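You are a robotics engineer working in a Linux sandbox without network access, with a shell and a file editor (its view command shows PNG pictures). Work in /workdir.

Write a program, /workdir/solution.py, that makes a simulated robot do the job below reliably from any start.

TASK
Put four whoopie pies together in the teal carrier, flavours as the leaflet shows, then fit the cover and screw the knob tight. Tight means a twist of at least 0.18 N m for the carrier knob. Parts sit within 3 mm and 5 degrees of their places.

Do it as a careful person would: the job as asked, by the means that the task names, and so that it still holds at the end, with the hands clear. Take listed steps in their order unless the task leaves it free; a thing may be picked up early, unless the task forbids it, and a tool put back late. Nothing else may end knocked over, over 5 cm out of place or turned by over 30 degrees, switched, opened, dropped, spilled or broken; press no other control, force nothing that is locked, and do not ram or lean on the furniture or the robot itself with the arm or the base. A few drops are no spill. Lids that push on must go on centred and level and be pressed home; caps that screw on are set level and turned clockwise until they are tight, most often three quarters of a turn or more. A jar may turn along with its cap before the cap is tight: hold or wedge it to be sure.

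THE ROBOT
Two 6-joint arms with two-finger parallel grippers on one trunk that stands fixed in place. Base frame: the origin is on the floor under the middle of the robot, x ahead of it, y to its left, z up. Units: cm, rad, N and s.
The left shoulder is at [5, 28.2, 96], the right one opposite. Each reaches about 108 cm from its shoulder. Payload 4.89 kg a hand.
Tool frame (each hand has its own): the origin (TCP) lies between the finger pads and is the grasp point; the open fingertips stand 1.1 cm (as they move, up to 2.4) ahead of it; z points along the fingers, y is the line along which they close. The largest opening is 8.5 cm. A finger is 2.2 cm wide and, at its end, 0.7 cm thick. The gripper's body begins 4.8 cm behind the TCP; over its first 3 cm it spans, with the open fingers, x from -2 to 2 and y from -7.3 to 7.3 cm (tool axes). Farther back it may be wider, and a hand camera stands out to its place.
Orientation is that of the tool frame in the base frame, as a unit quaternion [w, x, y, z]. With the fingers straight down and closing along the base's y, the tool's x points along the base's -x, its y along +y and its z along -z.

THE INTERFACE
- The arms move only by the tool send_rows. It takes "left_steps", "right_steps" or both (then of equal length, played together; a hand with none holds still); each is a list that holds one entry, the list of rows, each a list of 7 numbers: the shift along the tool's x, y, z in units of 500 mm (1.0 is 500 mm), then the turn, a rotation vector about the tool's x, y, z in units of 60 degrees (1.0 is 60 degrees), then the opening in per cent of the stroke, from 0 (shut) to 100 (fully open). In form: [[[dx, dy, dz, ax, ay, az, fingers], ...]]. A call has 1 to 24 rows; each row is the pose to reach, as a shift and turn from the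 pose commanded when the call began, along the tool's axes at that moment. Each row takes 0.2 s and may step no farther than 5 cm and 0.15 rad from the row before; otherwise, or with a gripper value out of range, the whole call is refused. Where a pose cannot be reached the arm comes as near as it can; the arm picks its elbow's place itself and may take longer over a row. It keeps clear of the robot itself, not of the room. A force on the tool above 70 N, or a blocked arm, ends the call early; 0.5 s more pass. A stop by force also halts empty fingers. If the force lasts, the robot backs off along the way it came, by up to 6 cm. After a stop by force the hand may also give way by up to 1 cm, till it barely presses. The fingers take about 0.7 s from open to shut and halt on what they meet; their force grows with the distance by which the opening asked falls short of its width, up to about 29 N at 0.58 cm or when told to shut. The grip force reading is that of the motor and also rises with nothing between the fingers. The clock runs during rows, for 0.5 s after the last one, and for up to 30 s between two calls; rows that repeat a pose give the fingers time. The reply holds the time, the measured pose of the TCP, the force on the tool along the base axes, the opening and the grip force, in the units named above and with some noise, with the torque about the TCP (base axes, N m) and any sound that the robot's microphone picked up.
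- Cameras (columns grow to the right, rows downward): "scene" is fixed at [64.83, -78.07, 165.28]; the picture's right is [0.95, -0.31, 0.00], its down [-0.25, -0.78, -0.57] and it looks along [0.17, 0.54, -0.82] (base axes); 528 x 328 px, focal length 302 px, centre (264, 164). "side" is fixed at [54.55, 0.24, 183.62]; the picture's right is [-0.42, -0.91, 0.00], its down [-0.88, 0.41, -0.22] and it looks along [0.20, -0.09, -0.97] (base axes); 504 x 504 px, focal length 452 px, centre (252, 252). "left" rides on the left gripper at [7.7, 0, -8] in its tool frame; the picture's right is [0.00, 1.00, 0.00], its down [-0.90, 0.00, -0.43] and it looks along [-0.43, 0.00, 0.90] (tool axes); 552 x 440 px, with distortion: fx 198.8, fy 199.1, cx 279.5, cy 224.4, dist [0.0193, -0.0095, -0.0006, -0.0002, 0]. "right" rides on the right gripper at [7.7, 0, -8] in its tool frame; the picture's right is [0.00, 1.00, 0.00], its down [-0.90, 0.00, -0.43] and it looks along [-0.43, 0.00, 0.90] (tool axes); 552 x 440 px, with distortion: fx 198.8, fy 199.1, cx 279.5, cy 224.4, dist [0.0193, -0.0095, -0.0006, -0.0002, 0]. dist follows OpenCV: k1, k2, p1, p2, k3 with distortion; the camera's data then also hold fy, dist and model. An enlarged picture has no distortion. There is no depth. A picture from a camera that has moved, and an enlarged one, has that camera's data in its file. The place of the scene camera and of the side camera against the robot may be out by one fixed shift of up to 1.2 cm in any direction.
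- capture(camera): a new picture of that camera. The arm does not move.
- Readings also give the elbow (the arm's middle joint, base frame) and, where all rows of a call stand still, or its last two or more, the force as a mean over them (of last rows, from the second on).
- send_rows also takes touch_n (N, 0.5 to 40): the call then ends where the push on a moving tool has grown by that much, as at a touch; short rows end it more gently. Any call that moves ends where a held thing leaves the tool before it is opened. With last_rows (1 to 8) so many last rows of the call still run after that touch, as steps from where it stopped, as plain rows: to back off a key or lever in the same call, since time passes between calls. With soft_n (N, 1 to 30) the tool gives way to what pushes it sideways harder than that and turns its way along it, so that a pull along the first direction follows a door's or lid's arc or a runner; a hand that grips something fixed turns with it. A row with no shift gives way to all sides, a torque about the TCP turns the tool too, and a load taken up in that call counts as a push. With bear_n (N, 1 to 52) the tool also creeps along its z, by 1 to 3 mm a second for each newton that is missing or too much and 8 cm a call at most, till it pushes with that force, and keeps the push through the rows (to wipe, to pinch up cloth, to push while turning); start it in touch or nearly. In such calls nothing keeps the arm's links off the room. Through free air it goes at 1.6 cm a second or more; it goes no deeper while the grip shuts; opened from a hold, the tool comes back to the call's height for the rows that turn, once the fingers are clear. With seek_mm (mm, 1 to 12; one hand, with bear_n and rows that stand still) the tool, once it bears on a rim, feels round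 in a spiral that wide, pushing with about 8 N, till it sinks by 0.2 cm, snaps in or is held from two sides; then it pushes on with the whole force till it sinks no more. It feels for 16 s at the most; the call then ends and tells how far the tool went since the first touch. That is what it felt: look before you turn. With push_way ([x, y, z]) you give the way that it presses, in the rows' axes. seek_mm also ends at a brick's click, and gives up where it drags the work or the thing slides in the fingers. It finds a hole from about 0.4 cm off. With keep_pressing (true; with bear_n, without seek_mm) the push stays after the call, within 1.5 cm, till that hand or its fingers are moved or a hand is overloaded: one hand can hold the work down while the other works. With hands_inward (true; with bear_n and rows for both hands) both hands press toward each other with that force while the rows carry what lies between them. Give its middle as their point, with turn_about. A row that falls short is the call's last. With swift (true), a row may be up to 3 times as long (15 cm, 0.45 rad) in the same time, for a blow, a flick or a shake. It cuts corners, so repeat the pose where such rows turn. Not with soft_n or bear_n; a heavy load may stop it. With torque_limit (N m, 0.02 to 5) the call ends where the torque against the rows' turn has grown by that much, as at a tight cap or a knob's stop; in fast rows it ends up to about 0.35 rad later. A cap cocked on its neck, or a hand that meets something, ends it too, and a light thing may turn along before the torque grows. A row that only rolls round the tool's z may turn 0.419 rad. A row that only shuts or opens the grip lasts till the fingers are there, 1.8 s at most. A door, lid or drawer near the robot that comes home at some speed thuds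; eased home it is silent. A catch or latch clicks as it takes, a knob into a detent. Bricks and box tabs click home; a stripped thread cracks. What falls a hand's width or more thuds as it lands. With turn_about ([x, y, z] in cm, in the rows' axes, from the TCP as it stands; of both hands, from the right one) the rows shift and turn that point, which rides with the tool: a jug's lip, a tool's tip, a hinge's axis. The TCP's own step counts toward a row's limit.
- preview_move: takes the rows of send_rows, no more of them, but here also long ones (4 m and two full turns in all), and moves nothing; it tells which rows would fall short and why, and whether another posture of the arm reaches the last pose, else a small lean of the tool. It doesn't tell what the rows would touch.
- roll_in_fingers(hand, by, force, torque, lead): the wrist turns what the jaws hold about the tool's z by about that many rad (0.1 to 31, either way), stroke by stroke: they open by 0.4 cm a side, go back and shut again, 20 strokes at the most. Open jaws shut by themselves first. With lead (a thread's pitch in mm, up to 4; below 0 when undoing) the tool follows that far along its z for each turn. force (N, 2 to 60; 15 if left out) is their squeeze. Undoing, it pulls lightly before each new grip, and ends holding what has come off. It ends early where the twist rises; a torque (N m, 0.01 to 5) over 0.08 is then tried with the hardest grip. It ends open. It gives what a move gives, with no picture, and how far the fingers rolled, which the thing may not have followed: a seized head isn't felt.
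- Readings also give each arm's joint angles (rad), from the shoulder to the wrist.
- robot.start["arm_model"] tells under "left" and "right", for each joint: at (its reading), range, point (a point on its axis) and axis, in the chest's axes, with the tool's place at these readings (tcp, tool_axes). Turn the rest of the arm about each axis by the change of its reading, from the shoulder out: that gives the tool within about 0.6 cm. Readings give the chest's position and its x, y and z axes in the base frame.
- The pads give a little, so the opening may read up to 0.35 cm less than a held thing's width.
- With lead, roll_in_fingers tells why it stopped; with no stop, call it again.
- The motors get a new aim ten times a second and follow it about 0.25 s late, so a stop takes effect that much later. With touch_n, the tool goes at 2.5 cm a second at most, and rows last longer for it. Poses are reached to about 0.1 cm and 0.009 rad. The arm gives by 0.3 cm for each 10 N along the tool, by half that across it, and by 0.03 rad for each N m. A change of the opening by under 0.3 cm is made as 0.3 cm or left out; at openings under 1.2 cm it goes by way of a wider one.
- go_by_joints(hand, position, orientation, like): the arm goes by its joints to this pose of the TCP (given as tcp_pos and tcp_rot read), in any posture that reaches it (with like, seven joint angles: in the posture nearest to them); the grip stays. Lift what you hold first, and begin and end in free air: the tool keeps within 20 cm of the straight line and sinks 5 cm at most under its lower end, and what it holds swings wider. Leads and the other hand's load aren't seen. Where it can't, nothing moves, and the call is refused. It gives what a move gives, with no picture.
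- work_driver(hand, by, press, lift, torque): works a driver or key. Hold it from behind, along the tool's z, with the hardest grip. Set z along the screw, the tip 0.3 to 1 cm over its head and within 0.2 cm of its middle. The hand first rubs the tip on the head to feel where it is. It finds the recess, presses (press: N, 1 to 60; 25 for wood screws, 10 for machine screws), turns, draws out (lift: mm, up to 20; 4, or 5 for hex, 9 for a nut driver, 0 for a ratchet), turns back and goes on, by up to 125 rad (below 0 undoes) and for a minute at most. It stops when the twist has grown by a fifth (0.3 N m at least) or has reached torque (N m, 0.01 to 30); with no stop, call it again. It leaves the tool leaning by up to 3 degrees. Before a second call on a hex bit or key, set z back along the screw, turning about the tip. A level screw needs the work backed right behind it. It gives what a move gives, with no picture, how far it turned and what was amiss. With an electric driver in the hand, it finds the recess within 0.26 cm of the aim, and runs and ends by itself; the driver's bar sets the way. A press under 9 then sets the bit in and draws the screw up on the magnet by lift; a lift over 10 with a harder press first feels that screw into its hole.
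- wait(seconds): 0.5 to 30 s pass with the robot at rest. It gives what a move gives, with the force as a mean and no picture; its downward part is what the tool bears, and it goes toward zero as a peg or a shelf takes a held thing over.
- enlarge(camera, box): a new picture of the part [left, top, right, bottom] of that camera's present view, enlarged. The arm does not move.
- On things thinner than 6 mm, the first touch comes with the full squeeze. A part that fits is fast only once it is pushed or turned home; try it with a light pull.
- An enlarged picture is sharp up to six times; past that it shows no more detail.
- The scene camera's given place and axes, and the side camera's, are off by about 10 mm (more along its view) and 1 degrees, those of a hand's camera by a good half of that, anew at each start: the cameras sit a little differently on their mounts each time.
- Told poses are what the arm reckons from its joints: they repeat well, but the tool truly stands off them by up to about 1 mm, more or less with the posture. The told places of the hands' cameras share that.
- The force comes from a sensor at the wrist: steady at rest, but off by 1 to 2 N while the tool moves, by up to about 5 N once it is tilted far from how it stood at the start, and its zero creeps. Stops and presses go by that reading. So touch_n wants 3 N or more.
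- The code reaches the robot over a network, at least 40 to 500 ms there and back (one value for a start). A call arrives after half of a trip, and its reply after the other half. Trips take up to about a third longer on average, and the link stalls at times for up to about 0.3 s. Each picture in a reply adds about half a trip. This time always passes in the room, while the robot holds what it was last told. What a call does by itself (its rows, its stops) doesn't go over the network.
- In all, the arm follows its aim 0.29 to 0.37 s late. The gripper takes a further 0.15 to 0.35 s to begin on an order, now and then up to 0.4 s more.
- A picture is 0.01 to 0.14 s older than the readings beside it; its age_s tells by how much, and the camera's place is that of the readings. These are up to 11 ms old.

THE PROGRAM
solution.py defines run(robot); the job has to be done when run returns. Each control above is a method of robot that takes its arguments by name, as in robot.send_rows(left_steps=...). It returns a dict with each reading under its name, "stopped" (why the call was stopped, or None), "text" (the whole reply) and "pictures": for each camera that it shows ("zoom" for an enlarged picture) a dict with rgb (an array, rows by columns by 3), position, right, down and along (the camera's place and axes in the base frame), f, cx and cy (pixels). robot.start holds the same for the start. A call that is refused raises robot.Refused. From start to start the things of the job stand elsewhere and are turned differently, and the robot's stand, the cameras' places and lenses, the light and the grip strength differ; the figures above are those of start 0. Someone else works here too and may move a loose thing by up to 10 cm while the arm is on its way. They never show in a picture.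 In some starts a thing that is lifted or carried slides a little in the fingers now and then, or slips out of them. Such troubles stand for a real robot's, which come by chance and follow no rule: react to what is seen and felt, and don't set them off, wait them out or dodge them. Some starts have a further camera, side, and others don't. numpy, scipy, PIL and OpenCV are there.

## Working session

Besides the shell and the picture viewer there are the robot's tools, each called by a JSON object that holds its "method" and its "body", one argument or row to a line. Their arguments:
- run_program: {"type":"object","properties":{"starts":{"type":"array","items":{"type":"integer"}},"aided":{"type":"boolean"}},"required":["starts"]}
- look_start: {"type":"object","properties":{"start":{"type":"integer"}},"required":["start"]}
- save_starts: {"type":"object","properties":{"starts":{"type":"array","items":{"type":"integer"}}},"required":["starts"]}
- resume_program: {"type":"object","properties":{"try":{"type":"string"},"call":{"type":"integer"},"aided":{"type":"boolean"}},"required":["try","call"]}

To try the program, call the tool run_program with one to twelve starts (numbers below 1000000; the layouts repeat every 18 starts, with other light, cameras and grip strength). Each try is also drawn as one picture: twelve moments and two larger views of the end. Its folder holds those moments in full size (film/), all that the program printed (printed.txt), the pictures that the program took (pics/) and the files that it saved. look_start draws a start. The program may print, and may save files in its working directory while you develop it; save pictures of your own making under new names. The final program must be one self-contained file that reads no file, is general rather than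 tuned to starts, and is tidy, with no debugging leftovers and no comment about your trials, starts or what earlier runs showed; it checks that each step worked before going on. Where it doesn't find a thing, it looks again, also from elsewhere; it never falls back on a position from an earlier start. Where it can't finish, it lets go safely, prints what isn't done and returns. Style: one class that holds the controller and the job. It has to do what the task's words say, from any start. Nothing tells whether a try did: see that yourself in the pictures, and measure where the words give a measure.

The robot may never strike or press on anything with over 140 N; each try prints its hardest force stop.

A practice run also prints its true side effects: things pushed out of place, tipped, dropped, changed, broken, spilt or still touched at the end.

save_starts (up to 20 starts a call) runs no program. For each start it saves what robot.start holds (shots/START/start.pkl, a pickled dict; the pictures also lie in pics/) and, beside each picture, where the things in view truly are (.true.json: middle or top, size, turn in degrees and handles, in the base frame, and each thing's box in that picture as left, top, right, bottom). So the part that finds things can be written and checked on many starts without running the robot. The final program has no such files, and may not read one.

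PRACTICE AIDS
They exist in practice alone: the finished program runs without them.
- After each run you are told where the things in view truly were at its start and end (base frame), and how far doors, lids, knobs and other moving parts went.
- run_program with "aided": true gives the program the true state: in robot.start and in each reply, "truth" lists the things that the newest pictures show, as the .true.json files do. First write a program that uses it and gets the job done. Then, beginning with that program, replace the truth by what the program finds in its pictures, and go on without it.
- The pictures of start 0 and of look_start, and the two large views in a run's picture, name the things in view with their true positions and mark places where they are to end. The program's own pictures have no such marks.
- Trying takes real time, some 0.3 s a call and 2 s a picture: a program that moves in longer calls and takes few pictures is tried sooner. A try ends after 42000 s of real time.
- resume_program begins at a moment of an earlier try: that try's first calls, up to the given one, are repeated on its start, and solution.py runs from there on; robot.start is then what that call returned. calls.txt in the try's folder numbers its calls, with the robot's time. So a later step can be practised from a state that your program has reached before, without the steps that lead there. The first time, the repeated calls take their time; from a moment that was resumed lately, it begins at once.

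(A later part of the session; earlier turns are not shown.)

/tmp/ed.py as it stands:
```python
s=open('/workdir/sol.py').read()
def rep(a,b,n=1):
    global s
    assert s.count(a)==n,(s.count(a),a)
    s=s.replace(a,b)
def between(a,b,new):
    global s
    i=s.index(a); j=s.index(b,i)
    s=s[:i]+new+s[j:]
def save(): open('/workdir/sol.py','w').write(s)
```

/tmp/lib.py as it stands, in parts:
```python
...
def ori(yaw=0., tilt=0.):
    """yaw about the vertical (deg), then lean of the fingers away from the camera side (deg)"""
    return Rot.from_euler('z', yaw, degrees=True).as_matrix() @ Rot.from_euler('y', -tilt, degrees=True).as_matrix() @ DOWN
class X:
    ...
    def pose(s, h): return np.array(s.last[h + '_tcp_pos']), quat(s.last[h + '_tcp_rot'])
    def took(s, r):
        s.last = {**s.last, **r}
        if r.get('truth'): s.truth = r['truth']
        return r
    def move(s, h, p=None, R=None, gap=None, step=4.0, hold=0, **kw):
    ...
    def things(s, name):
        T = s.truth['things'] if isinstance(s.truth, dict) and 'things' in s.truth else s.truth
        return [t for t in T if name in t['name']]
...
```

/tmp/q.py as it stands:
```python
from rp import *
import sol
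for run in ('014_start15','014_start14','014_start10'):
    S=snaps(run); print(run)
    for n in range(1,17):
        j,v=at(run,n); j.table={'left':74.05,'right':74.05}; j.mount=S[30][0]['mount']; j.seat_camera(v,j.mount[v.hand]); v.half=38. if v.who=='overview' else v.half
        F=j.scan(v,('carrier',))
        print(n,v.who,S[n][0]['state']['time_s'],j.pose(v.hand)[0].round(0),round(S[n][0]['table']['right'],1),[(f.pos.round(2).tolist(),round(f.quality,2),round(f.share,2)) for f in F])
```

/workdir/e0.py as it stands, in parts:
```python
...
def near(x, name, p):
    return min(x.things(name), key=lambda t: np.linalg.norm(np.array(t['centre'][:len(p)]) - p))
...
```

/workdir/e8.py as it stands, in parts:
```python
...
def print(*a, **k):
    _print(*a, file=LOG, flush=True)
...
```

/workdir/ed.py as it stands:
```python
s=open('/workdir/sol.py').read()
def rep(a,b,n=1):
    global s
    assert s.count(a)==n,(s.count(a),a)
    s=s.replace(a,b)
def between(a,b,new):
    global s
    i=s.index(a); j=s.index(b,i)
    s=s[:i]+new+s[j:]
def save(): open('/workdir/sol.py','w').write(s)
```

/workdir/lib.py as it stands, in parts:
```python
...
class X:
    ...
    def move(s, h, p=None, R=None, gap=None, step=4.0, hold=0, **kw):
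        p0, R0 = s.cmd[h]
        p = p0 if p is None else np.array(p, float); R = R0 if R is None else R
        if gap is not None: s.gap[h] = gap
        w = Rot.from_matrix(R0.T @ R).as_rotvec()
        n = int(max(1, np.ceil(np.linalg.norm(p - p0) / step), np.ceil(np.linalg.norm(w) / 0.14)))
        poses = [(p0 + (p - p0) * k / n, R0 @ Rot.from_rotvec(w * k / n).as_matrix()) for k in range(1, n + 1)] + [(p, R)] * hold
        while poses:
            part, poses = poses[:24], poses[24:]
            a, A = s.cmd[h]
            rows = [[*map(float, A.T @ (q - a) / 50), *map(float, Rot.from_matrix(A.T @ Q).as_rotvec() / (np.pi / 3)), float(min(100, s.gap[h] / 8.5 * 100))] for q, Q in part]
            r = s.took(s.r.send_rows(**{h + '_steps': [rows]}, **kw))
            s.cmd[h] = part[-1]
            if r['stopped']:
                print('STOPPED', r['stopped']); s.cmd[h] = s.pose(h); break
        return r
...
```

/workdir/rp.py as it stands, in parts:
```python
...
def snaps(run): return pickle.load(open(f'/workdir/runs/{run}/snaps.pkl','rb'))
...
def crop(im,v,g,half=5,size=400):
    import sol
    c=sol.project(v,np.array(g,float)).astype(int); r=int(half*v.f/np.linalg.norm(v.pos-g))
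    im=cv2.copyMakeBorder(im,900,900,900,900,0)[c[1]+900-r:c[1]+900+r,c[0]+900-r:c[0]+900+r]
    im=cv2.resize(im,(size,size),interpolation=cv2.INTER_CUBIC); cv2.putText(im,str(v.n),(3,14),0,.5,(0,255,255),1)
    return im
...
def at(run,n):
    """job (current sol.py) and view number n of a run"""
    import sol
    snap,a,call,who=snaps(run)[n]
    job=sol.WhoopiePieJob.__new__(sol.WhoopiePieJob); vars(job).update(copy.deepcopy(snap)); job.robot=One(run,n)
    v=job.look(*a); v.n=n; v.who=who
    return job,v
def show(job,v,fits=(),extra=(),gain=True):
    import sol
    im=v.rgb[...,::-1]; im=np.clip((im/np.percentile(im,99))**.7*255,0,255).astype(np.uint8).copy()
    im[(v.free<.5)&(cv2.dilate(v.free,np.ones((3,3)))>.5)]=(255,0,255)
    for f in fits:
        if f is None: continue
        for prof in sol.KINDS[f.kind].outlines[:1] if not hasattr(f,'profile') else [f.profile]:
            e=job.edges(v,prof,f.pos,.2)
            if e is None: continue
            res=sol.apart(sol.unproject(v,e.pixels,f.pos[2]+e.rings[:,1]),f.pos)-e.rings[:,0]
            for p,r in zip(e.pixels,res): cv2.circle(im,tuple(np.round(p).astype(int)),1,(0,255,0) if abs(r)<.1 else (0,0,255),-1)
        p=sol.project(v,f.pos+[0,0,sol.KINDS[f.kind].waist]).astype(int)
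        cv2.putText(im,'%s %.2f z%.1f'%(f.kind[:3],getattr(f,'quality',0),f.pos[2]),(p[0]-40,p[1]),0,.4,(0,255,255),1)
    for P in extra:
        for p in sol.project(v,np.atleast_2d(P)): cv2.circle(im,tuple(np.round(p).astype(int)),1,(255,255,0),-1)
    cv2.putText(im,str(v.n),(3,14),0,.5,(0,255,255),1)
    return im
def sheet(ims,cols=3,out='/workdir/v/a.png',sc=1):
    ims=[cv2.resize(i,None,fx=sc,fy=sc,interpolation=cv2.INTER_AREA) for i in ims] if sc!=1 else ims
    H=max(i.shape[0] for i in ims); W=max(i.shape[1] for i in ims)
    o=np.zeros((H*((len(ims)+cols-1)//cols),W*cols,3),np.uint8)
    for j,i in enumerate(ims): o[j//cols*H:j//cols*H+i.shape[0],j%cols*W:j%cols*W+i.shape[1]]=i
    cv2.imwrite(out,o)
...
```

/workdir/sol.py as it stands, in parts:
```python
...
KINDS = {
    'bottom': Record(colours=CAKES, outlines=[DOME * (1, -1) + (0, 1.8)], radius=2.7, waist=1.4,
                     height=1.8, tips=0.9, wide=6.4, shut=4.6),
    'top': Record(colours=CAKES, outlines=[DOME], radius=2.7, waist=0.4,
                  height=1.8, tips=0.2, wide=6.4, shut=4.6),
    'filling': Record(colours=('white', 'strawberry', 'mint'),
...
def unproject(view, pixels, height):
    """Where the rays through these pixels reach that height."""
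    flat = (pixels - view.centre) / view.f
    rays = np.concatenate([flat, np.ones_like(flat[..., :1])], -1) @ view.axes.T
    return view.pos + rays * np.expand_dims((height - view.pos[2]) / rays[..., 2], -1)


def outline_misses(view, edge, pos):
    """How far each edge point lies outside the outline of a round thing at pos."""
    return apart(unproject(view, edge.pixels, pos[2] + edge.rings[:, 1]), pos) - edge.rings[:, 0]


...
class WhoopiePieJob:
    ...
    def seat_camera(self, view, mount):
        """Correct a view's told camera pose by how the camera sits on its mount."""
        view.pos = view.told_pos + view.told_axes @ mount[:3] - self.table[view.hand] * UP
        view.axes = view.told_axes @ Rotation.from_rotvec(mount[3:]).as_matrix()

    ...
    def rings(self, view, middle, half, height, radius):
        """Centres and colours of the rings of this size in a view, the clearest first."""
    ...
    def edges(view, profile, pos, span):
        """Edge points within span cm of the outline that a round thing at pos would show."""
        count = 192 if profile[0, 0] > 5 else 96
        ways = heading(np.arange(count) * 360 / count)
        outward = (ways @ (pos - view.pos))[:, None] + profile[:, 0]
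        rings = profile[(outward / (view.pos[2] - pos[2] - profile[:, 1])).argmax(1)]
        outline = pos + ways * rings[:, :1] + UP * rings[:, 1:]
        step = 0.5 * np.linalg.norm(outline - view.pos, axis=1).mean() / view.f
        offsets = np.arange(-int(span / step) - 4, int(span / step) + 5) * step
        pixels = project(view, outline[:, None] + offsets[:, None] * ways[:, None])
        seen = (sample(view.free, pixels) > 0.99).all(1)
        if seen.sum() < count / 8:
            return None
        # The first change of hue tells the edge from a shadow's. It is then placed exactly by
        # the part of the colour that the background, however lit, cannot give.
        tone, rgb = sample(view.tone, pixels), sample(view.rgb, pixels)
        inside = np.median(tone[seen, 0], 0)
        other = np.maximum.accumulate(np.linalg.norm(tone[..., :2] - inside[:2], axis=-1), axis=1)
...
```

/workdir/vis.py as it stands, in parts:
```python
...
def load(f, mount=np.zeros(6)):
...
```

```bash
cd /workdir && echo $PYTHONPATH; cp /tmp/q.py q.py; python q.py
```

```text
014_start15
1 overview 4.3 [ 76. -26.  29.] 74.0 [([81.64, -13.54, 0.08], np.float64(0.58), np.float64(0.98))]
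2 overview 7.0 [76. -8. 29.] 74.0 [([81.6, -13.58, 0.15], np.float64(0.57), np.float64(1.0))]
3 overview 12.2 [ 76. -44.  29.] 74.0 []
4 overview 18.1 [ 68. -35.  24.] 74.1 [([81.75, -13.45, 0.32], np.float64(0.56), np.float64(0.73))]
5 overview 22.3 [ 68. -17.  24.] 74.1 [([81.71, -13.49, 0.06], np.float64(0.69), np.float64(0.84))]
6 overview 25.0 [68.  1. 24.] 74.1 [([81.67, -13.53, 0.3], np.float64(0.73), np.float64(0.56))]
7 overview 33.1 [ 86. -14.  25.] 74.0 [([81.64, -13.58, 0.2], np.float64(1.0), np.float64(1.0))]
8 overview 35.8 [ 86. -32.  25.] 74.0 []
9 overview 38.5 [ 86. -50.  25.] 74.0 []
10 calibrate 45.6 [ 82. -14.  15.] 73.3 [([87.82, -13.4, 0.14], np.float64(1.0), np.float64(0.88))]
11 calibrate 48.5 [ 77. -18.  15.] 73.3 [([87.93, -13.35, 0.03], np.float64(0.85), np.float64(0.82))]
12 calibrate 51.8 [ 82. -16.  15.] 73.3 [([87.89, -13.39, 0.03], np.float64(1.0), np.float64(0.5))]
13 calibrate 54.2 [ 82. -14.  15.] 73.3 [([87.84, -13.37, 0.12], np.float64(0.99), np.float64(0.64))]
14 calibrate 57.1 [ 77. -11.  15.] 73.3 [([87.9, -13.43, -0.04], np.float64(0.86), np.float64(0.91))]
15 calibrate 60.0 [ 82. -14.  15.] 73.3 [([87.83, -13.36, 0.15], np.float64(1.0), np.float64(0.92))]
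16 overview 70.7 [76. 44. 29.] 74.1 []
014_start14
1 overview 3.8 [76. -8. 36.] 81.0 [([76.98, -14.67, 0.24], np.float64(0.61), np.float64(1.0))]
2 overview 6.1 [ 76. -26.  36.] 81.0 [([77.06, -14.69, 0.03], np.float64(0.58), np.float64(1.0))]
3 overview 9.8 [ 76. -44.  36.] 81.0 []
4 overview 15.4 [ 68. -35.  31.] 81.0 [([77.06, -14.65, -0.12], np.float64(0.59), np.float64(1.0))]
5 overview 19.2 [ 68. -17.  31.] 81.0 [([77.02, -14.63, 0.04], np.float64(0.69), np.float64(1.0))]
6 overview 21.5 [68.  1. 31.] 81.0 [([77.01, -14.65, 0.14], np.float64(0.6), np.float64(0.84))]
7 overview 27.5 [ 86. -14.  27.] 76.0 [([77.15, -14.61, 0.13], np.float64(1.0), np.float64(1.0))]
8 overview 29.8 [ 86. -32.  27.] 76.0 [([77.18, -14.62, -0.09], np.float64(0.6), np.float64(1.0))]
9 overview 32.1 [ 86. -50.  27.] 76.0 [([77.22, -14.79, 0.47], np.float64(0.59), np.float64(0.5))]
10 calibrate 39.0 [ 77. -14.  16.] 73.7 [([77.15, -14.5, 0.06], np.float64(1.0), np.float64(1.0))]
11 calibrate 42.9 [ 73. -18.  16.] 73.7 [([77.19, -14.47, 0.01], np.float64(0.94), np.float64(1.0))]
12 calibrate 45.8 [ 81. -14.  16.] 73.7 [([77.21, -14.53, 0.04], np.float64(1.0), np.float64(0.97))]
13 calibrate 47.7 [ 77. -14.  16.] 73.7 [([77.17, -14.49, 0.06], np.float64(1.0), np.float64(1.0))]
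14 calibrate 50.4 [ 73. -11.  16.] 73.7 [([77.23, -14.56, -0.01], np.float64(0.93), np.float64(1.0))]
15 calibrate 52.9 [ 77. -14.  16.] 73.7 [([77.16, -14.5, 0.04], np.float64(1.0), np.float64(1.0))]
16 overview 63.3 [76. 44. 29.] 74.1 []
014_start10
1 overview 4.3 [76. -8. 38.] 83.2 [([79.7, -16.39, 0.18], np.float64(0.57), np.float64(1.0))]
2 overview 6.9 [ 76. -26.  38.] 83.2 []
3 overview 9.4 [ 76. -44.  38.] 83.2 [([79.7, -16.58, -0.07], np.float64(0.6), np.float64(1.0))]
4 overview 14.9 [ 68. -35.  33.] 83.2 []
5 overview 17.5 [ 68. -17.  33.] 83.2 []
6 overview 20.1 [68.  1. 33.] 83.2 []
7 overview 26.5 [ 86. -14.  29.] 78.2 [([79.76, -16.4, 0.07], np.float64(1.0), np.float64(1.0))]
8 overview 29.1 [ 86. -32.  29.] 78.2 [([79.79, -16.44, -0.05], np.float64(0.59), np.float64(1.0))]
9 overview 31.6 [ 86. -50.  29.] 78.2 [([79.82, -16.49, 0.41], np.float64(0.61), np.float64(0.66))]
10 calibrate 38.7 [ 80. -16.  15.] 73.1 [([79.78, -16.29, 0.02], np.float64(1.0), np.float64(1.0))]
11 calibrate 41.5 [ 75. -20.  15.] 73.1 [([79.8, -16.29, -0.04], np.float64(0.96), np.float64(1.0))]
12 calibrate 46.3 [ 83. -17.  15.] 73.1 [([79.78, -16.28, 0.01], np.float64(1.0), np.float64(0.94))]
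13 calibrate 48.5 [ 80. -16.  15.] 73.1 [([79.77, -16.31, 0.06], np.float64(1.0), np.float64(1.0))]
14 calibrate 51.2 [ 76. -13.  15.] 73.1 [([79.79, -16.37, 0.01], np.float64(0.96), np.float64(1.0))]
15 calibrate 54.0 [ 80. -16.  15.] 73.1 [([79.79, -16.31, 0.05], np.float64(1.0), np.float64(1.0))]
16 overview 64.8 [76. 44. 29.] 74.1 []
```

```bash
cd /workdir && sed -i "s/for prof in sol.KINDS\[f.kind\].outlines\[:1\] if not hasattr(f,'profile') else \[f.profile\]:/for prof in sol.KINDS[f.kind].outlines[:1]:/; s/e=job.edges(v,prof,f.pos,.2)$/e=getattr(f,'edge',None) or job.edges(v,prof,f.pos,.2)/" rp.py && cat > q.py <<'EOF'
from rp import *
import sol
np.set_printoptions(precision=2,suppress=True,linewidth=220)
run='014_start14'; S=snaps(run); ims=[]
for n in (2,5,11):
    j,v=at(run,n); j.table={'left':74.06,'right':74.06}; j.mount['right']=np.r_[-0.327,-0.325,-0.558,np.radians([-0.7,0.245,-0.025])]; j.seat_camera(v,j.mount[v.hand])
    c=np.array([77.16,-14.5,0.])
    e=j.edges(v,sol.KINDS['carrier'].outlines[0],c,.6)
    m=sol.outline_misses(v,e,c); p=sol.unproject(v,e.pixels,e.rings[:,1])-c; a=np.degrees(np.arctan2(p[:,1],p[:,0]))
    print(n,v.pos-c); print(np.c_[a,e.rings[:,1],m][::8].T)
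    im=show(j,v,[sol.Record(kind='carrier',pos=c,edge=e)]); ims.append(crop(im,v,c,13,600))
    ims.append(crop(show(j,v),v,c+[-10,0,0],3,600))
sheet(ims,2)
EOF
python q.py
```

```text
2 [ -9.36 -11.91  44.39]
[[   0.03   15.02   30.02   45.01   60.     74.99   89.99  104.98  119.98  134.98  149.98  164.98  179.99 -165.01 -150.01 -135.01 -120.01 -105.    -90.    -74.99  -59.99  -44.98  -29.98  -14.97]
 [   0.6     0.6     0.6     0.6     0.6     0.6     0.6     0.6     0.6     0.6     0.6     0.6     0.6     0.      0.      0.      0.      0.      0.      0.6     0.6     0.6     0.6     0.6 ]
 [   0.03    0.01    0.04    0.04    0.03    0.01    0.01   -0.      0.      0.02    0.02    0.02    0.04    0.04    0.01    0.01    0.01    0.04    0.02    0.03    0.03    0.01    0.05    0.04]]
5 [-16.8    0.7   39.36]
[[  -0.02   15.     30.01   45.02   60.03   75.03   90.04  105.04  120.05  135.04  150.04  165.03 -179.98 -164.99 -150.01 -135.02 -120.03 -105.04  -90.05  -75.05  -60.05  -45.05  -30.04  -15.03]
 [   0.6     0.6     0.6     0.6     0.6     0.6     0.6     0.6     0.6     0.      0.      0.      0.      0.      0.      0.      0.6     0.6     0.6     0.6     0.6     0.6     0.6     0.6 ]
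 [  -0.02   -0.02   -0.04    0.01   -0.02   -0.02   -0.01   -0.02   -0.02   -0.02   -0.02   -0.01    0.      0.03    0.04    0.08    0.07    0.07    0.06    0.08    0.08    0.06    0.07    0.03]]
11 [-12.52 -10.78  20.  ]
[[  -0.01   14.99   30.     45.01   60.02   75.02   90.02  105.02  120.02  135.01  150.01  165.    180.   -165.   -150.   -135.   -120.   -105.    -90.    -75.01  -60.01  -45.02  -30.02  -15.02]
 [   0.6     0.6     0.6     0.6     0.6     0.6     0.6     0.6     0.6     0.6     0.6     0.6     0.      0.      0.      0.      0.      0.      0.      0.6     0.6     0.6     0.6     0.6 ]
 [  -0.04   -0.02   -0.03    0.53    0.     -0.     -0.06   -0.02   -0.01   -0.02   -0.     -0.     -0.02   -0.04   -0.06   -0.08   -0.09   -0.06   -0.     -0.01   -0.02   -0.02   -0.02   -0.02]]
```

View /workdir/v/a.png

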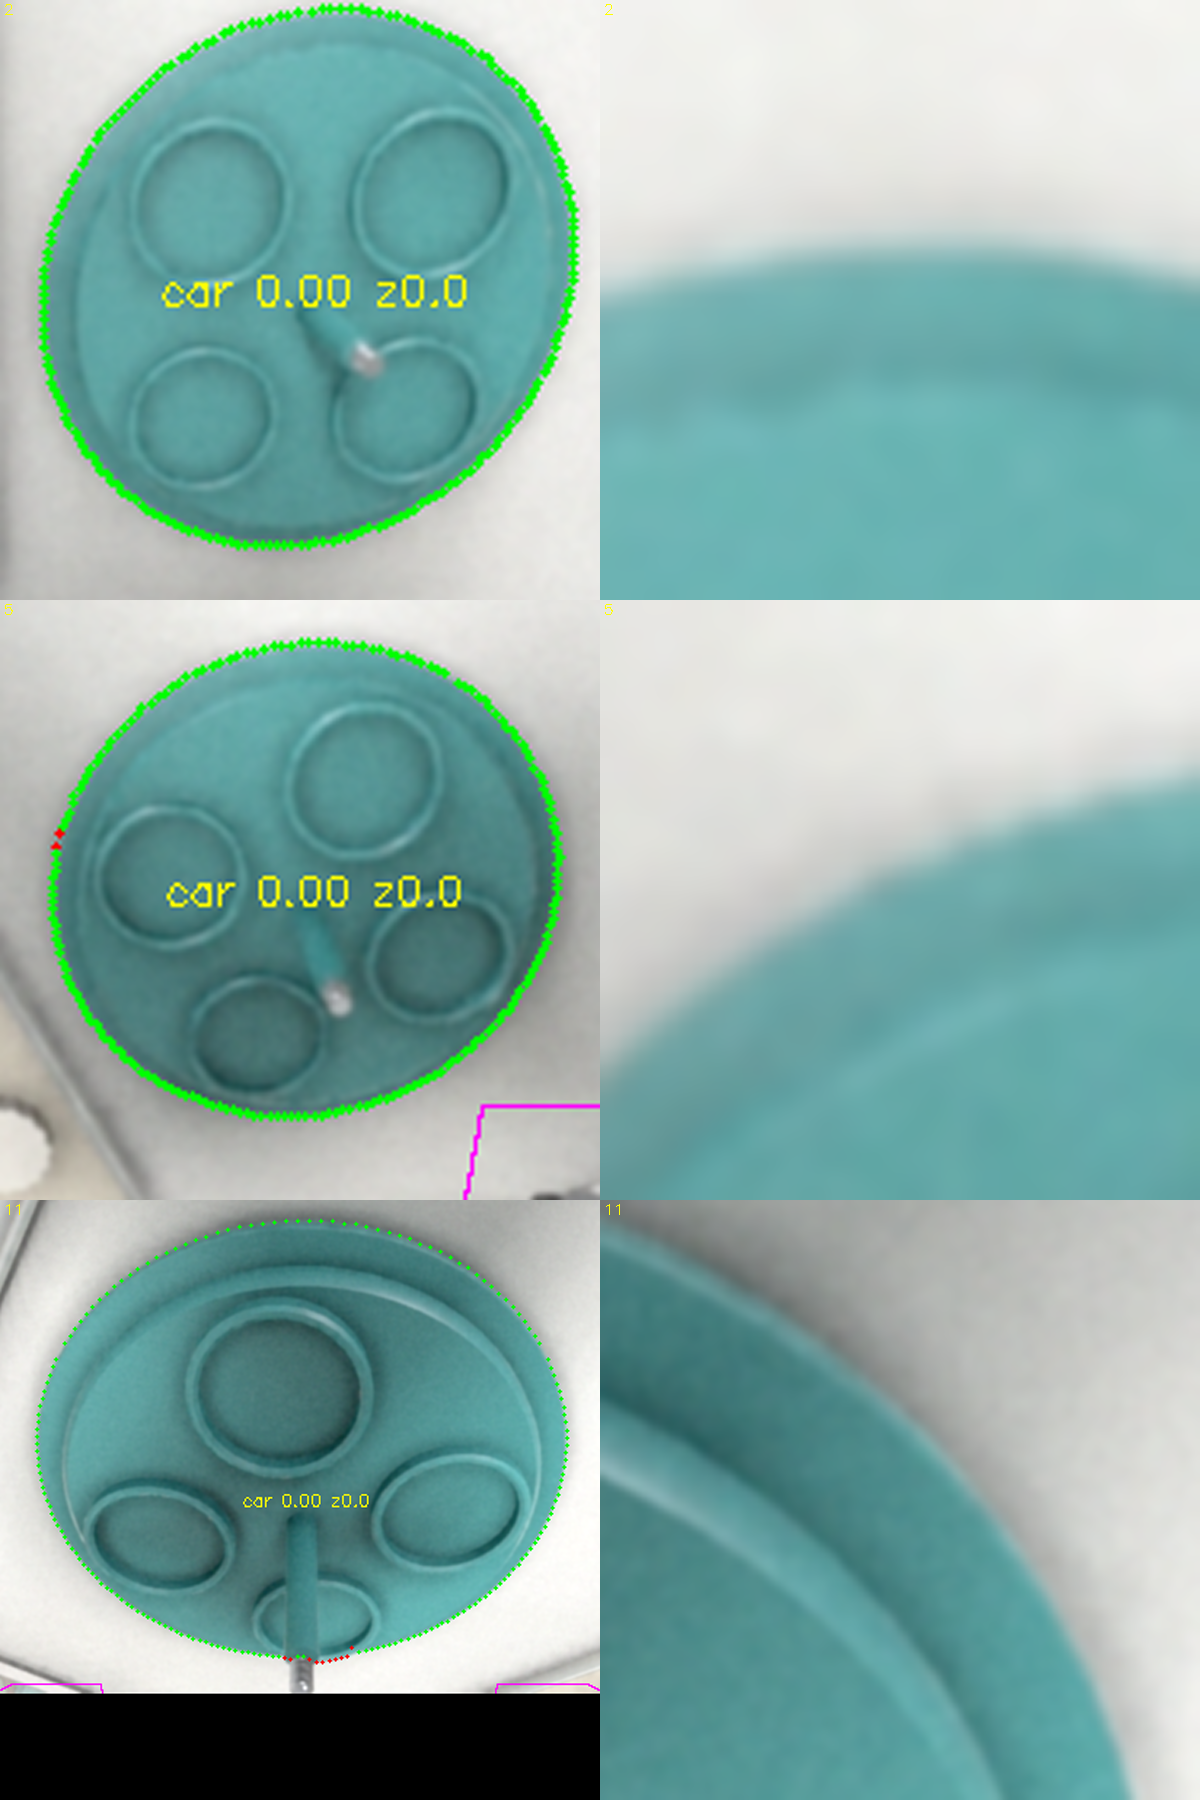

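```bash
cd /workdir && cat > /tmp/p1.py <<'EOF'
exec(open('/workdir/ed.py').read())
rep("""        offsets = np.arange(-int(span / step) - 4, int(span / step) + 5) * step
""","""        reach = max(int(span / step), 3) + 4
        offsets = np.arange(-reach, reach + 1) * step
""")
save()
EOF
python /tmp/p1.py; cp /tmp/q.py q.py; python q.py | sed 's/np.float64//g' | grep overview; python cal.py 014_start15 014_start14 014_start9 014_start3 014_start10 014_start2
```

```text
1 overview 4.3 [ 76. -26.  29.] 74.0 [([81.66, -13.51, 0.01], (0.94), (0.98))]
2 overview 7.0 [76. -8. 29.] 74.0 [([81.61, -13.58, 0.11], (0.98), (1.0))]
3 overview 12.2 [ 76. -44.  29.] 74.0 [([81.66, -13.47, 0.31], (0.68), (0.66))]
4 overview 18.1 [ 68. -35.  24.] 74.1 [([82.0, -13.3, -0.3], (0.81), (0.72))]
5 overview 22.3 [ 68. -17.  24.] 74.1 [([81.75, -13.47, -0.01], (0.88), (0.84))]
6 overview 25.0 [68.  1. 24.] 74.1 [([81.71, -13.57, 0.18], (0.79), (0.56))]
7 overview 33.1 [ 86. -14.  25.] 74.0 [([81.64, -13.58, 0.2], (1.0), (1.0))]
8 overview 35.8 [ 86. -32.  25.] 74.0 [([81.64, -13.45, -0.06], (0.73), (0.88))]
9 overview 38.5 [ 86. -50.  25.] 74.0 []
16 overview 70.7 [76. 44. 29.] 74.1 []
1 overview 3.8 [76. -8. 36.] 81.0 [([76.98, -14.67, 0.23], (1.0), (1.0))]
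2 overview 6.1 [ 76. -26.  36.] 81.0 [([77.08, -14.67, -0.01], (1.0), (1.0))]
3 overview 9.8 [ 76. -44.  36.] 81.0 [([77.12, -14.52, -0.26], (0.72), (0.79))]
4 overview 15.4 [ 68. -35.  31.] 81.0 [([77.08, -14.62, -0.18], (0.81), (1.0))]
5 overview 19.2 [ 68. -17.  31.] 81.0 [([77.04, -14.64, -0.02], (1.0), (1.0))]
6 overview 21.5 [68.  1. 31.] 81.0 [([77.02, -14.69, 0.01], (0.96), (0.84))]
7 overview 27.5 [ 86. -14.  27.] 76.0 [([77.15, -14.61, 0.13], (1.0), (1.0))]
8 overview 29.8 [ 86. -32.  27.] 76.0 [([77.17, -14.56, -0.15], (0.83), (1.0))]
9 overview 32.1 [ 86. -50.  27.] 76.0 [([77.21, -14.82, 0.52], (0.71), (0.5))]
16 overview 63.3 [76. 44. 29.] 74.1 []
1 overview 4.3 [76. -8. 38.] 83.2 [([79.7, -16.4, 0.17], (0.99), (1.0))]
2 overview 6.9 [ 76. -26.  38.] 83.2 [([79.72, -16.45, 0.0], (1.0), (1.0))]
3 overview 9.4 [ 76. -44.  38.] 83.2 [([79.72, -16.53, -0.13], (0.74), (1.0))]
4 overview 14.9 [ 68. -35.  33.] 83.2 [([79.74, -16.4, -0.15], (0.93), (1.0))]
5 overview 17.5 [ 68. -17.  33.] 83.2 [([79.68, -16.39, -0.02], (0.97), (1.0))]
6 overview 20.1 [68.  1. 33.] 83.2 [([79.72, -16.47, 0.08], (0.84), (0.83))]
7 overview 26.5 [ 86. -14.  29.] 78.2 [([79.76, -16.4, 0.07], (1.0), (1.0))]
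8 overview 29.1 [ 86. -32.  29.] 78.2 [([79.8, -16.38, -0.1], (0.93), (1.0))]
9 overview 31.6 [ 86. -50.  29.] 78.2 [([79.82, -16.46, 0.35], (0.69), (0.66))]
16 overview 64.8 [76. 44. 29.] 74.1 []
014_start15 right 15 [0.038 0.038] [ 0.382  0.008 -0.671] [-1.02   0.646  0.082] z 74.16 2.3s
      line_up z: mean -0.068 sd 0.040 max 0.110
014_start15 right 13 [0.039 0.037] [ 0.399  0.011 -0.673] [-1.02   0.619  0.079] z 74.16 1.9s
      line_up z: mean -0.064 sd 0.039 max 0.104
014_start15 left 9 [0.033 0.03 ] [ 0.243 -0.486 -1.17 ] [-0.037  0.367 -0.095] z 74.08 7.5s
014_start14 right 15 [0.038 0.037] [-0.32  -0.327 -0.546] [-0.697  0.255 -0.019] z 74.06 2.3s
      line_up z: mean -0.024 sd 0.016 max 0.058
014_start14 right 13 [0.037 0.037] [-0.321 -0.325 -0.555] [-0.704  0.258 -0.018] z 74.07 1.7s
      line_up z: mean -0.019 sd 0.017 max 0.054
014_start14 left 9 [0.027 0.027] [-0.172  0.163  0.237] [-0.385  0.387 -0.306] z 74.05 6.9s
014_start9 right 9 [0.026 0.024] [ 0.453 -0.343  0.263] [ 0.159  0.23  -0.445] z 74.04 0.9s
      line_up z: mean 0.002 sd 0.027 max 0.066
014_start9 right 7 [0.022 0.019] [ 0.457 -0.339  0.264] [ 0.165  0.221 -0.436] z 74.05 0.7s
      line_up z: mean -0.009 sd 0.026 max 0.059
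014_start9 left 9 [0.029 0.029] [ 0.219 -0.266 -0.276] [-0.669 -0.037 -0.063] z 74.08 6.8s
014_start3 right 9 [0.024 0.024] [-0.035 -0.026 -0.315] [ 0.466 -0.928  0.142] z 74.06 1.0s
      line_up z: mean -0.010 sd 0.015 max 0.029
014_start3 right 7 [0.02 0.02] [-0.039 -0.025 -0.316] [ 0.464 -0.925  0.143] z 74.07 0.8s
      line_up z: mean -0.021 sd 0.015 max 0.040
014_start3 left 9 [0.028 0.028] [0.72  0.207 0.24 ] [-0.073  0.313  0.34 ] z 73.97 6.7s
014_start10 right 15 [0.036 0.037] [ 0.098  0.298 -0.934] [-0.119  0.239 -0.73 ] z 74.08 2.0s
      line_up z: mean 0.009 sd 0.017 max 0.036
014_start10 right 13 [0.037 0.038] [ 0.099  0.304 -0.932] [-0.104  0.234 -0.732] z 74.08 1.7s
      line_up z: mean 0.008 sd 0.015 max 0.034
014_start10 left 9 [0.029 0.028] [-0.232  0.129 -0.937] [ 0.087 -0.045  0.182] z 74.06 6.5s
014_start2 right 9 [0.034 0.032] [0.345 0.475 0.811] [-0.303  0.411 -0.022] z 74.08 0.9s
      line_up z: mean -0.003 sd 0.027 max 0.056
014_start2 right 7 [0.027 0.025] [0.336 0.487 0.715] [-0.357  0.433 -0.03 ] z 74.21 0.7s
      line_up z: mean -0.025 sd 0.032 max 0.062
014_start2 left 9 [0.036 0.032] [0.321 0.312 0.683] [-0.208  0.414 -0.125] z 74.06 6.7s
```

```bash
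cd /workdir && cat > q.py <<'EOF'
import pickle,numpy as np,glob
for r in sorted(glob.glob('runs/016_*')):
    out=pickle.load(open(r+'/out.pkl','rb')); print(r)
    for h,name,st,O in out:
        if st!='A': continue
        print(' ',h,name[:10],st,len(O))
        print('    ',' '.join('%.2f/%.1f%s'%(o[0][1],o[0][2],'!'*o[0][4])+('>%.2f/%.1f'%(o[1][1],o[1][2]) if abs(o[1][1]-o[0][1])>.06 else '')+('(%.1f)'%o[0][0] if o[0][4] else '') for o in O))
EOF
python q.py
```

```text
runs/016_start2
  right marshmallo A 11
     4.28/4.4 4.31/3.8 4.31/4.2 4.23/0.0 4.23/2.8 4.20/2.6 4.20/2.9 4.23/2.3 4.20/2.0 4.23/2.9!(2.7) 4.20/2.3
  left chocolate  A 9
     4.65/5.4 4.65/4.5 4.65/4.4 4.68/4.3 4.51/0.6 4.48/2.2 4.51/2.3 4.56/2.2 4.51/2.3
runs/016_start4
  right marshmallo A 31
     4.32/4.8 4.32/5.3 4.36/3.8 4.32/4.6 4.32/4.9 4.36/4.2 4.32/4.5 4.36/3.9 4.32/4.2 4.32/5.1 4.36/4.2 4.32/4.4 4.36/4.1 4.32/3.7 4.36/3.9 4.32/4.5 4.28/1.9>4.36/3.7 4.28/5.2 4.32/4.2 4.32/4.5 4.32/4.6 4.28/4.4 4.32/3.8 4.12/22.6>4.32/4.0 4.24/3.7 4.28/3.8 4.32/3.4 4.36/5.3!>4.28/2.9(2.6) 4.32/3.5 4.40/0.2>4.28/2.4 4.24/2.1
  left chocolate  A 20
     4.72/3.3 4.68/4.3 4.72/4.2 4.68/4.1 4.72/3.8 4.64/4.9 4.68/3.7 5.52/0.1>4.68/3.4 4.68/3.0 4.60/4.0 4.64/3.5 4.64/2.9 4.84/0.4>4.52/3.3 4.60/1.7 4.60/2.6 4.60/2.1 4.60/2.4 4.56/2.2 4.64/1.8!(2.6) 4.56/1.7
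runs/016_start6
  right mint filli A 9
     4.13/6.5 4.13/6.1 4.13/6.3 4.13/6.0 4.32/4.9!>4.16/2.6(2.1) 4.24/3.0 4.29/1.4!(2.1) 4.29/1.2!(2.3) 4.13/2.1
  left chocolate  A 14
     4.89/5.0 4.67/4.1 4.72/9.2>5.48/0.0 4.67/3.8 4.51/7.0>4.67/4.2 4.89/12.3!>4.72/0.1(2.3) 4.67/4.5 4.72/10.6!>5.48/0.0(2.2) 4.89/2.0!>4.21/0.1(2.2) 4.64/8.4!>5.51/0.4(2.7) 4.64/3.5 4.67/10.0!(2.2) 4.91/0.9!>5.40/0.4(2.1) 4.64/5.9!>4.56/3.9(2.3)
runs/016_start7
  right marshmallo A 45
     4.19/1.3!(2.3) 4.19/0.8 4.12/1.4 4.12/1.9 4.15/1.0 4.19/1.4 4.12/1.8 4.12/1.2 4.12/1.6 4.12/1.3 4.12/1.5 4.12/1.7 4.12/0.7 4.12/1.6 4.12/1.4 4.15/1.1 4.19/1.2 4.12/1.6 4.12/1.6 4.12/2.0 4.12/0.5 4.15/1.4 4.19/0.7 4.12/1.7 4.12/1.0 4.12/1.7 4.12/1.1 4.12/1.4 4.12/1.2 4.12/1.8 4.15/1.6 4.19/0.7 4.12/1.9 4.12/1.6 4.12/1.7 4.12/1.7 4.12/1.6 4.09/1.6 4.09/1.6 4.19/1.0 4.12/1.3 4.12/1.2 4.09/1.6 4.12/1.5 4.09/1.9
  left red velvet A 45
     4.59/4.0!(2.4) 4.43/3.7 4.59/2.8 4.56/2.3 4.68/6.8!>4.56/1.9(2.2) 4.43/3.4 4.56/1.7 4.43/3.1 4.56/1.8 4.71/6.2!>4.50/2.2(2.0) 4.53/2.1 4.50/2.5 4.53/1.8 4.43/2.5 4.43/2.8 4.40/3.1 4.56/1.9 4.40/2.6 4.56/1.5 4.40/2.8 4.56/1.8 4.43/2.4 4.50/2.0 4.53/1.2 4.53/2.0 4.56/1.7 4.43/2.7 4.43/2.3 4.43/2.2 4.50/2.5 4.43/2.4 4.43/2.5>4.50/2.5 4.50/2.2 4.40/2.6 4.56/2.0 4.50/1.9 4.53/1.6 4.56/1.7 4.50/2.0 4.40/3.5 4.56/1.8 4.53/2.5 4.56/1.7 4.53/2.2 4.56/1.4
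runs/016_start8
  right marshmallo A 45
     4.32/4.8 4.24/0.7!(2.1) 4.20/2.2 4.12/3.1 4.15/1.7 4.20/1.8 4.20/1.3!(2.0) 4.20/1.2 4.15/2.2 4.20/1.2 4.15/2.0 4.20/1.2 4.12/1.8 4.20/1.1 4.20/1.5 4.12/2.0 4.15/1.4 4.12/2.1 4.15/1.2 4.20/1.8 4.12/2.3 4.15/2.0 4.20/1.3 4.12/2.0 4.12/1.5 4.12/1.9 4.12/2.5 4.24/0.3!(2.0) 4.15/1.4 4.20/1.5 4.24/0.2!(2.2) 4.08/1.5 4.08/1.9 4.20/0.1!(2.0) 4.15/1.1 4.04/1.9 4.20/0.6 4.20/0.0!(2.0) 4.20/0.1!(2.3) 4.15/0.6 4.20/1.0 4.04/1.6 4.15/1.4 4.04/1.9 4.15/1.3
  left chocolate  A 9
     4.49/6.3 4.44/7.1 4.63/3.9 4.63/4.2 4.44/6.4 4.63/4.6 4.39/6.3 4.60/3.9 4.60/3.6
```

```bash
cd /workdir && cat > e11.py <<'EOF'
def run(robot):
    import pickle
    x = X(robot); rot = int(robot.start['right_tcp_pos'][0] * 100) % 4; out = []
    def rd(h, t, r): return (round(r['time_s'] - t, 1), r[h + '_finger_gap'], r[h + '_grip_force'], r[h + '_ft_force'][2], bool(r['stopped']))
    def go(h, rows):
        t = x.last['time_s']
        r = x.took(robot.send_rows(**{h + '_steps': [[[0, 0, z / 50, 0, 0, 0, g / .085] for z, g in rows]]}))
        return rd(h, t, r)
    def wait(h, s=0.5):
        t = x.last['time_s']; return rd(h, t, x.took(robot.wait(seconds=s)))
    for h, name, wide, shuts, z, home, yaw in (('right', ' filling', 5.8, (4.35, 4.45, 4.55, 4.65), 76.85, [72, -38, 97], 60), ('left', 'cake cap', 6.4, (4.8, 4.9, 5.0, 5.1), 77.45, [74, 20, 97], 0)):
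        x.move(h, home, ori(0), gap=wide); x.took(robot.capture(camera=h))
        P = [t for t in x.things(name) if (t['tilt'] > 90 or h == 'right') and 'tray' not in t['name']][:4]
        for j, t in enumerate(P):
            shut = shuts[(j + rot) % 4]
            for zz in (86, 81):
                x.move(h, [*t['centre'][:2], zz], ori(yaw)); x.took(robot.capture(camera=h)); t = near(x, t['name'], t['centre'][:2])
            x.move(h, [*t['centre'][:2], 81]); x.move(h, [*t['centre'][:2], z], step=1, hold=1)
            O = []; L = []
            for k in range(40):
                o = [go(h, [(0, shut)] * 3), wait(h)]
                if o[0][-1]: o.append(go(h, [(0, shut)]))
                if k in (0, 20):
                    x.cmd[h] = x.pose(h); x.gap[h] = shut
                    x.move(h, [*t['centre'][:2], z + 2.5], step=1.5)
                    x.move(h, [t['centre'][0] - 5, t['centre'][1], z + 3], step=4); x.move(h, [*t['centre'][:2], z + 2.5], step=4)
                    x.took(robot.capture(camera=h)); u = near(x, t['name'], t['centre'][:2]); L.append((np.array(u['centre']) - t['centre']).round(1).tolist() + [u['tilt'], x.last[h + '_grip_force']])
                    x.move(h, [*t['centre'][:2], z + 0.05], step=0.5, hold=1)
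                    if u['foot_top_z'][0] < 75.5: break
                x.cmd[h] = x.pose(h); x.move(h, [*t['centre'][:2], z], ori(yaw), gap=wide, hold=2); O.append(o)
            out.append((h, t['name'], shut, O, L)); x.move(h, gap=wide); x.move(h, [*t['centre'][:2], 86])
        x.move(h, [62, home[1] * 40 / abs(home[1]), 97], ori(0))
    pickle.dump(out, open('out.pkl', 'wb'))
EOF
cat lib.py e0.py e11.py | sed "s/print('STOPPED', r\['stopped'\]); //" > solution.py
```

```text
(no output)
```

{"method": "run_program", "body": {
  "starts": [2,4,6,7,8],
  "aided": true
}}

```text
start 2: the program ran to its end; ended at 1678 s after 1174 calls; force stops 0; side effects: none; picture: runs/017_start2/film.png
truly, at the start (base frame, cm): pie carrier middle [83.5, -11.4, 78.8], turned 83.0 degrees; chocolate cake cap middle [74.8, 9.9, 75.3], turned 169.0 degrees; marshmallow filling middle [81.5, -35.7, 75.0], turned -79.0 degrees; chocolate cake cap middle [76.4, 18.4, 75.3], turned -101.0 degrees; red velvet cake cap middle [66.3, 11.5, 75.3], turned -151.0 degrees; marshmallow filling middle [66.5, -46.7, 75.0], turned -79.0 degrees; red velvet cake cap middle [84.8, 16.8, 75.3], turned -31.0 degrees; chocolate cake cap middle [78.0, 26.8, 75.3], turned -111.0 degrees; mint filling middle [65.0, -38.9, 75.0], turned -79.0 degrees; chocolate cake cap middle [69.5, 28.4, 75.3], turned 39.0 degrees; vanilla cake cap middle [67.9, 19.9, 75.3], turned -71.0 degrees; strawberry filling middle [73.1, -37.3, 75.0], turned -79.0 degrees; vanilla cake cap middle [83.2, 8.3, 75.3], turned 109.0 degrees; carrier cover middle [81.5, -52.3, 78.3], turned -79.0 degrees; carrier knob middle [86.4, 25.2, 75.9], turned -101.0 degrees
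truly, at the end (base frame, cm): pie carrier middle [83.5, -11.4, 78.8], turned 83.0 degrees; chocolate cake cap middle [74.5, 9.9, 75.3], turned 165.0 degrees; marshmallow filling middle [81.5, -35.7, 75.0], turned -75.0 degrees; chocolate cake cap middle [76.4, 18.3, 75.3], turned -101.0 degrees; red velvet cake cap middle [66.3, 11.5, 75.3], turned -155.0 degrees; marshmallow filling middle [66.5, -46.8, 75.0], turned -75.0 degrees; red velvet cake cap middle [84.8, 16.8, 75.3], turned -31.0 degrees; chocolate cake cap middle [80.7, 24.2, 75.3], turned -105.0 degrees; mint filling middle [65.2, -38.6, 75.0], turned -75.0 degrees; chocolate cake cap middle [69.5, 28.4, 75.3], turned 39.0 degrees; vanilla cake cap middle [68.2, 20.0, 75.3], turned -75.0 degrees; strawberry filling middle [73.1, -37.2, 75.0], turned -75.0 degrees; vanilla cake cap middle [83.2, 8.3, 75.3], turned 109.0 degrees; carrier cover middle [81.7, -52.4, 78.3], turned -79.0 degrees; carrier knob middle [86.4, 25.2, 75.9], turned -101.0 degrees; filling tray middle [77.3, -48.2, 74.5], turned -79.0 degrees

start 4: the program ran to its end; ended at 1597 s after 1199 calls; force stops 0; side effects: none; picture: runs/017_start4/film.png
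truly, at the start (base frame, cm): pie carrier middle [88.1, -12.2, 78.8], turned -101.0 degrees; chocolate cake cap middle [81.3, 10.6, 75.3], turned 173.0 degrees; marshmallow filling middle [93.0, -32.4, 75.0], turned -94.0 degrees; chocolate cake cap middle [82.3, 19.2, 75.3], turned -97.0 degrees; red velvet cake cap middle [72.7, 11.7, 75.3], turned -147.0 degrees; marshmallow filling middle [75.7, -39.3, 75.0], turned -94.0 degrees; red velvet cake cap middle [90.8, 18.1, 75.3], turned -27.0 degrees; chocolate cake cap middle [83.4, 27.7, 75.3], turned -107.0 degrees; mint filling middle [76.3, -31.3, 75.0], turned -94.0 degrees; chocolate cake cap middle [74.8, 28.8, 75.3], turned 43.0 degrees; vanilla cake cap middle [73.8, 20.2, 75.3], turned -67.0 degrees; strawberry filling middle [84.5, -31.9, 75.0], turned -94.0 degrees; vanilla cake cap middle [89.8, 9.6, 75.3], turned 113.0 degrees; carrier cover middle [88.8, -48.5, 78.3], turned -94.0 degrees; carrier knob middle [91.9, 26.7, 75.9], turned -97.0 degrees; cake tray middle [82.3, 19.2, 74.5], turned -97.0 degrees
truly, at the end (base frame, cm): pie carrier middle [88.1, -12.2, 78.8], turned -101.0 degrees; chocolate cake cap middle [81.3, 10.6, 75.3], turned 165.0 degrees; marshmallow filling middle [92.9, -32.5, 75.0], turned -105.0 degrees; chocolate cake cap middle [82.3, 19.2, 75.3], turned -97.0 degrees; red velvet cake cap middle [72.7, 11.7, 75.3], turned -135.0 degrees; marshmallow filling middle [75.5, -39.5, 75.0], turned -105.0 degrees; red velvet cake cap middle [90.9, 18.1, 75.3], turned -27.0 degrees; chocolate cake cap middle [83.2, 27.6, 75.3], turned -105.0 degrees; mint filling middle [76.3, -31.2, 75.0], turned -102.0 degrees; chocolate cake cap middle [74.8, 28.8, 75.3], turned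 43.0 degrees; vanilla cake cap middle [73.9, 20.2, 75.3], turned -75.0 degrees; strawberry filling middle [84.6, -31.8, 75.0], turned -105.0 degrees; vanilla cake cap middle [89.8, 9.6, 75.3], turned 113.0 degrees; carrier cover middle [89.0, -48.6, 78.3], turned -94.0 degrees; carrier knob middle [91.9, 26.7, 75.9], turned -97.0 degrees; filling tray middle [85.8, -43.5, 74.5], turned -94.0 degrees

start 6: the program ran to its end; ended at 1669 s after 1223 calls; force stops 0; side effects: none; picture: runs/017_start6/film.png
truly, at the start (base frame, cm): pie carrier middle [90.1, -17.4, 78.8], turned -100.0 degrees; chocolate cake cap middle [83.6, 9.2, 75.3], turned -166.0 degrees; marshmallow filling middle [91.6, -37.3, 75.0], turned -89.0 degrees; chocolate cake cap middle [81.5, 17.5, 75.3], turned -76.0 degrees; red velvet cake cap middle [75.2, 7.1, 75.3], turned -126.0 degrees; marshmallow filling middle [74.9, -45.7, 75.0], turned -89.0 degrees; red velvet cake cap middle [89.9, 19.6, 75.3], turned -6.0 degrees; chocolate cake cap middle [79.5, 25.9, 75.3], turned -86.0 degrees; mint filling middle [74.8, -37.7, 75.0], turned -89.0 degrees; chocolate cake cap middle [71.1, 23.9, 75.3], turned 64.0 degrees; vanilla cake cap middle [73.2, 15.5, 75.3], turned -46.0 degrees; strawberry filling middle [83.1, -37.5, 75.0], turned -89.0 degrees; vanilla cake cap middle [91.9, 11.2, 75.3], turned 134.0 degrees; carrier cover middle [88.8, -53.7, 78.3], turned -89.0 degrees; carrier knob middle [87.8, 27.9, 75.9], turned -76.0 degrees; cake tray middle [81.5, 17.5, 74.5], turned -76.0 degrees
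truly, at the end (base frame, cm): pie carrier middle [90.1, -17.4, 78.8], turned -100.0 degrees; chocolate cake cap middle [83.6, 9.2, 75.3], turned -165.0 degrees; marshmallow filling middle [91.5, -37.4, 75.0], turned -84.0 degrees; chocolate cake cap middle [81.5, 17.5, 75.3], turned -76.0 degrees; red velvet cake cap middle [75.2, 7.1, 75.3], turned -135.0 degrees; marshmallow filling middle [74.9, -45.7, 75.0], turned -82.0 degrees; red velvet cake cap middle [89.9, 19.6, 75.3], turned -6.0 degrees; chocolate cake cap middle [79.6, 25.9, 75.3], turned -75.0 degrees; mint filling middle [74.9, -37.7, 75.0], turned -82.0 degrees; chocolate cake cap middle [71.1, 23.9, 75.3], turned 64.0 degrees; vanilla cake cap middle [73.0, 15.5, 75.3], turned -45.0 degrees; strawberry filling middle [83.1, -37.6, 75.0], turned -85.0 degrees; vanilla cake cap middle [91.9, 11.2, 75.3], turned 134.0 degrees; carrier cover middle [89.0, -53.8, 78.3], turned -89.0 degrees; carrier knob middle [87.8, 27.9, 75.9], turned -76.0 degrees; filling tray middle [85.3, -49.0, 74.5], turned -89.0 degrees

start 7: the program ran to its end; ended at 1767 s after 1154 calls; force stops 0; side effects: pie cream1 broken; picture: runs/017_start7/film.png
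truly, at the start (base frame, cm): pie carrier middle [80.7, -16.7, 78.8], turned -96.0 degrees; chocolate cake cap middle [80.5, 6.5, 75.3], turned -169.0 degrees; marshmallow filling middle [85.5, -35.5, 75.0], turned -91.0 degrees; chocolate cake cap middle [78.9, 14.9, 75.3], turned -79.0 degrees; red velvet cake cap middle [72.1, 4.9, 75.3], turned -129.0 degrees; marshmallow filling middle [68.5, -43.1, 75.0], turned -91.0 degrees; red velvet cake cap middle [87.4, 16.5, 75.3], turned -9.0 degrees; chocolate cake cap middle [77.3, 23.4, 75.3], turned -89.0 degrees; mint filling middle [68.7, -35.1, 75.0], turned -91.0 degrees; chocolate cake cap middle [68.9, 21.8, 75.3], turned 61.0 degrees; vanilla cake cap middle [70.5, 13.3, 75.3], turned -49.0 degrees; strawberry filling middle [77.0, -35.3, 75.0], turned -91.0 degrees; vanilla cake cap middle [89.0, 8.1, 75.3], turned 131.0 degrees; carrier cover middle [82.0, -51.7, 78.3], turned -91.0 degrees; carrier knob middle [85.8, 25.0, 75.9], turned -79.0 degrees; filling tray middle [78.7, -46.9, 74.5], turned -91.0 degrees
truly, at the end (base frame, cm): pie carrier middle [80.7, -16.7, 78.8], turned -96.0 degrees; chocolate cake cap middle [80.0, 6.5, 75.3], turned -165.0 degrees; marshmallow filling middle [85.4, -35.7, 75.0], turned -91.0 degrees; chocolate cake cap middle [78.9, 14.9, 75.3], turned -79.0 degrees; red velvet cake cap middle [72.0, 4.9, 75.3], turned -135.0 degrees; marshmallow filling middle [68.3, -43.4, 75.0], turned -92.0 degrees; red velvet cake cap middle [87.4, 16.5, 75.3], turned -9.0 degrees; chocolate cake cap middle [77.0, 23.4, 75.3], turned -84.0 degrees; mint filling middle [68.8, -34.9, 75.0], turned -93.0 degrees; chocolate cake cap middle [68.9, 21.8, 75.3], turned 61.0 degrees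; vanilla cake cap middle [70.5, 13.3, 75.3], turned -45.0 degrees; strawberry filling middle [76.8, -35.5, 75.0], turned -105.0 degrees; vanilla cake cap middle [89.0, 8.1, 75.3], turned 131.0 degrees; carrier cover middle [82.1, -51.8, 78.3], turned -91.0 degrees; carrier knob middle [85.8, 25.0, 75.9], turned -79.0 degrees; filling tray middle [78.7, -46.9, 74.5], turned -91.0 degrees

start 8: the program ran to its end; ended at 1548 s after 1154 calls; force stops 0; side effects: none; picture: runs/017_start8/film.png
truly, at the start (base frame, cm): pie carrier middle [85.1, -10.6, 78.8], turned -93.0 degrees; chocolate cake cap middle [81.6, 15.9, 75.3], turned 173.0 degrees; marshmallow filling middle [91.9, -32.7, 75.0], turned -94.0 degrees; chocolate cake cap middle [82.7, 24.4, 75.3], turned -97.0 degrees; red velvet cake cap middle [73.0, 16.9, 75.3], turned -147.0 degrees; marshmallow filling middle [74.6, -39.6, 75.0], turned -94.0 degrees; red velvet cake cap middle [91.2, 23.3, 75.3], turned -27.0 degrees; chocolate cake cap middle [83.7, 32.9, 75.3], turned -107.0 degrees; mint filling middle [75.1, -31.6, 75.0], turned -94.0 degrees; chocolate cake cap middle [75.2, 34.0, 75.3], turned 43.0 degrees; vanilla cake cap middle [74.1, 25.5, 75.3], turned -67.0 degrees; strawberry filling middle [83.4, -32.1, 75.0], turned -94.0 degrees; vanilla cake cap middle [90.1, 14.8, 75.3], turned 113.0 degrees; carrier cover middle [87.7, -48.8, 78.3], turned -94.0 degrees; carrier knob middle [92.3, 31.8, 75.9], turned -97.0 degrees; cake tray middle [82.7, 24.4, 74.5], turned -97.0 degrees
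truly, at the end (base frame, cm): pie carrier middle [85.1, -10.6, 78.8], turned -93.0 degrees; chocolate cake cap middle [84.0, 14.4, 75.3], turned 165.0 degrees; marshmallow filling middle [92.0, -32.7, 75.0], turned -96.0 degrees; chocolate cake cap middle [82.7, 24.4, 75.3], turned -97.0 degrees; red velvet cake cap middle [72.8, 16.9, 75.3], turned -142.0 degrees; marshmallow filling middle [74.6, -39.4, 75.0], turned -101.0 degrees; red velvet cake cap middle [91.2, 23.3, 75.3], turned -27.0 degrees; chocolate cake cap middle [83.9, 32.8, 75.3], turned -105.0 degrees; mint filling middle [75.0, -31.7, 75.0], turned -105.0 degrees; chocolate cake cap middle [75.2, 34.0, 75.3], turned 43.0 degrees; vanilla cake cap middle [74.5, 25.4, 75.3], turned -75.0 degrees; strawberry filling middle [83.4, -32.1, 75.0], turned -99.0 degrees; vanilla cake cap middle [90.1, 14.8, 75.3], turned 113.0 degrees; carrier cover middle [87.9, -48.9, 78.3], turned -94.0 degrees; carrier knob middle [92.3, 31.8, 75.9], turned -97.0 degrees; filling tray middle [84.6, -43.7, 74.5], turned -94.0 degrees
```

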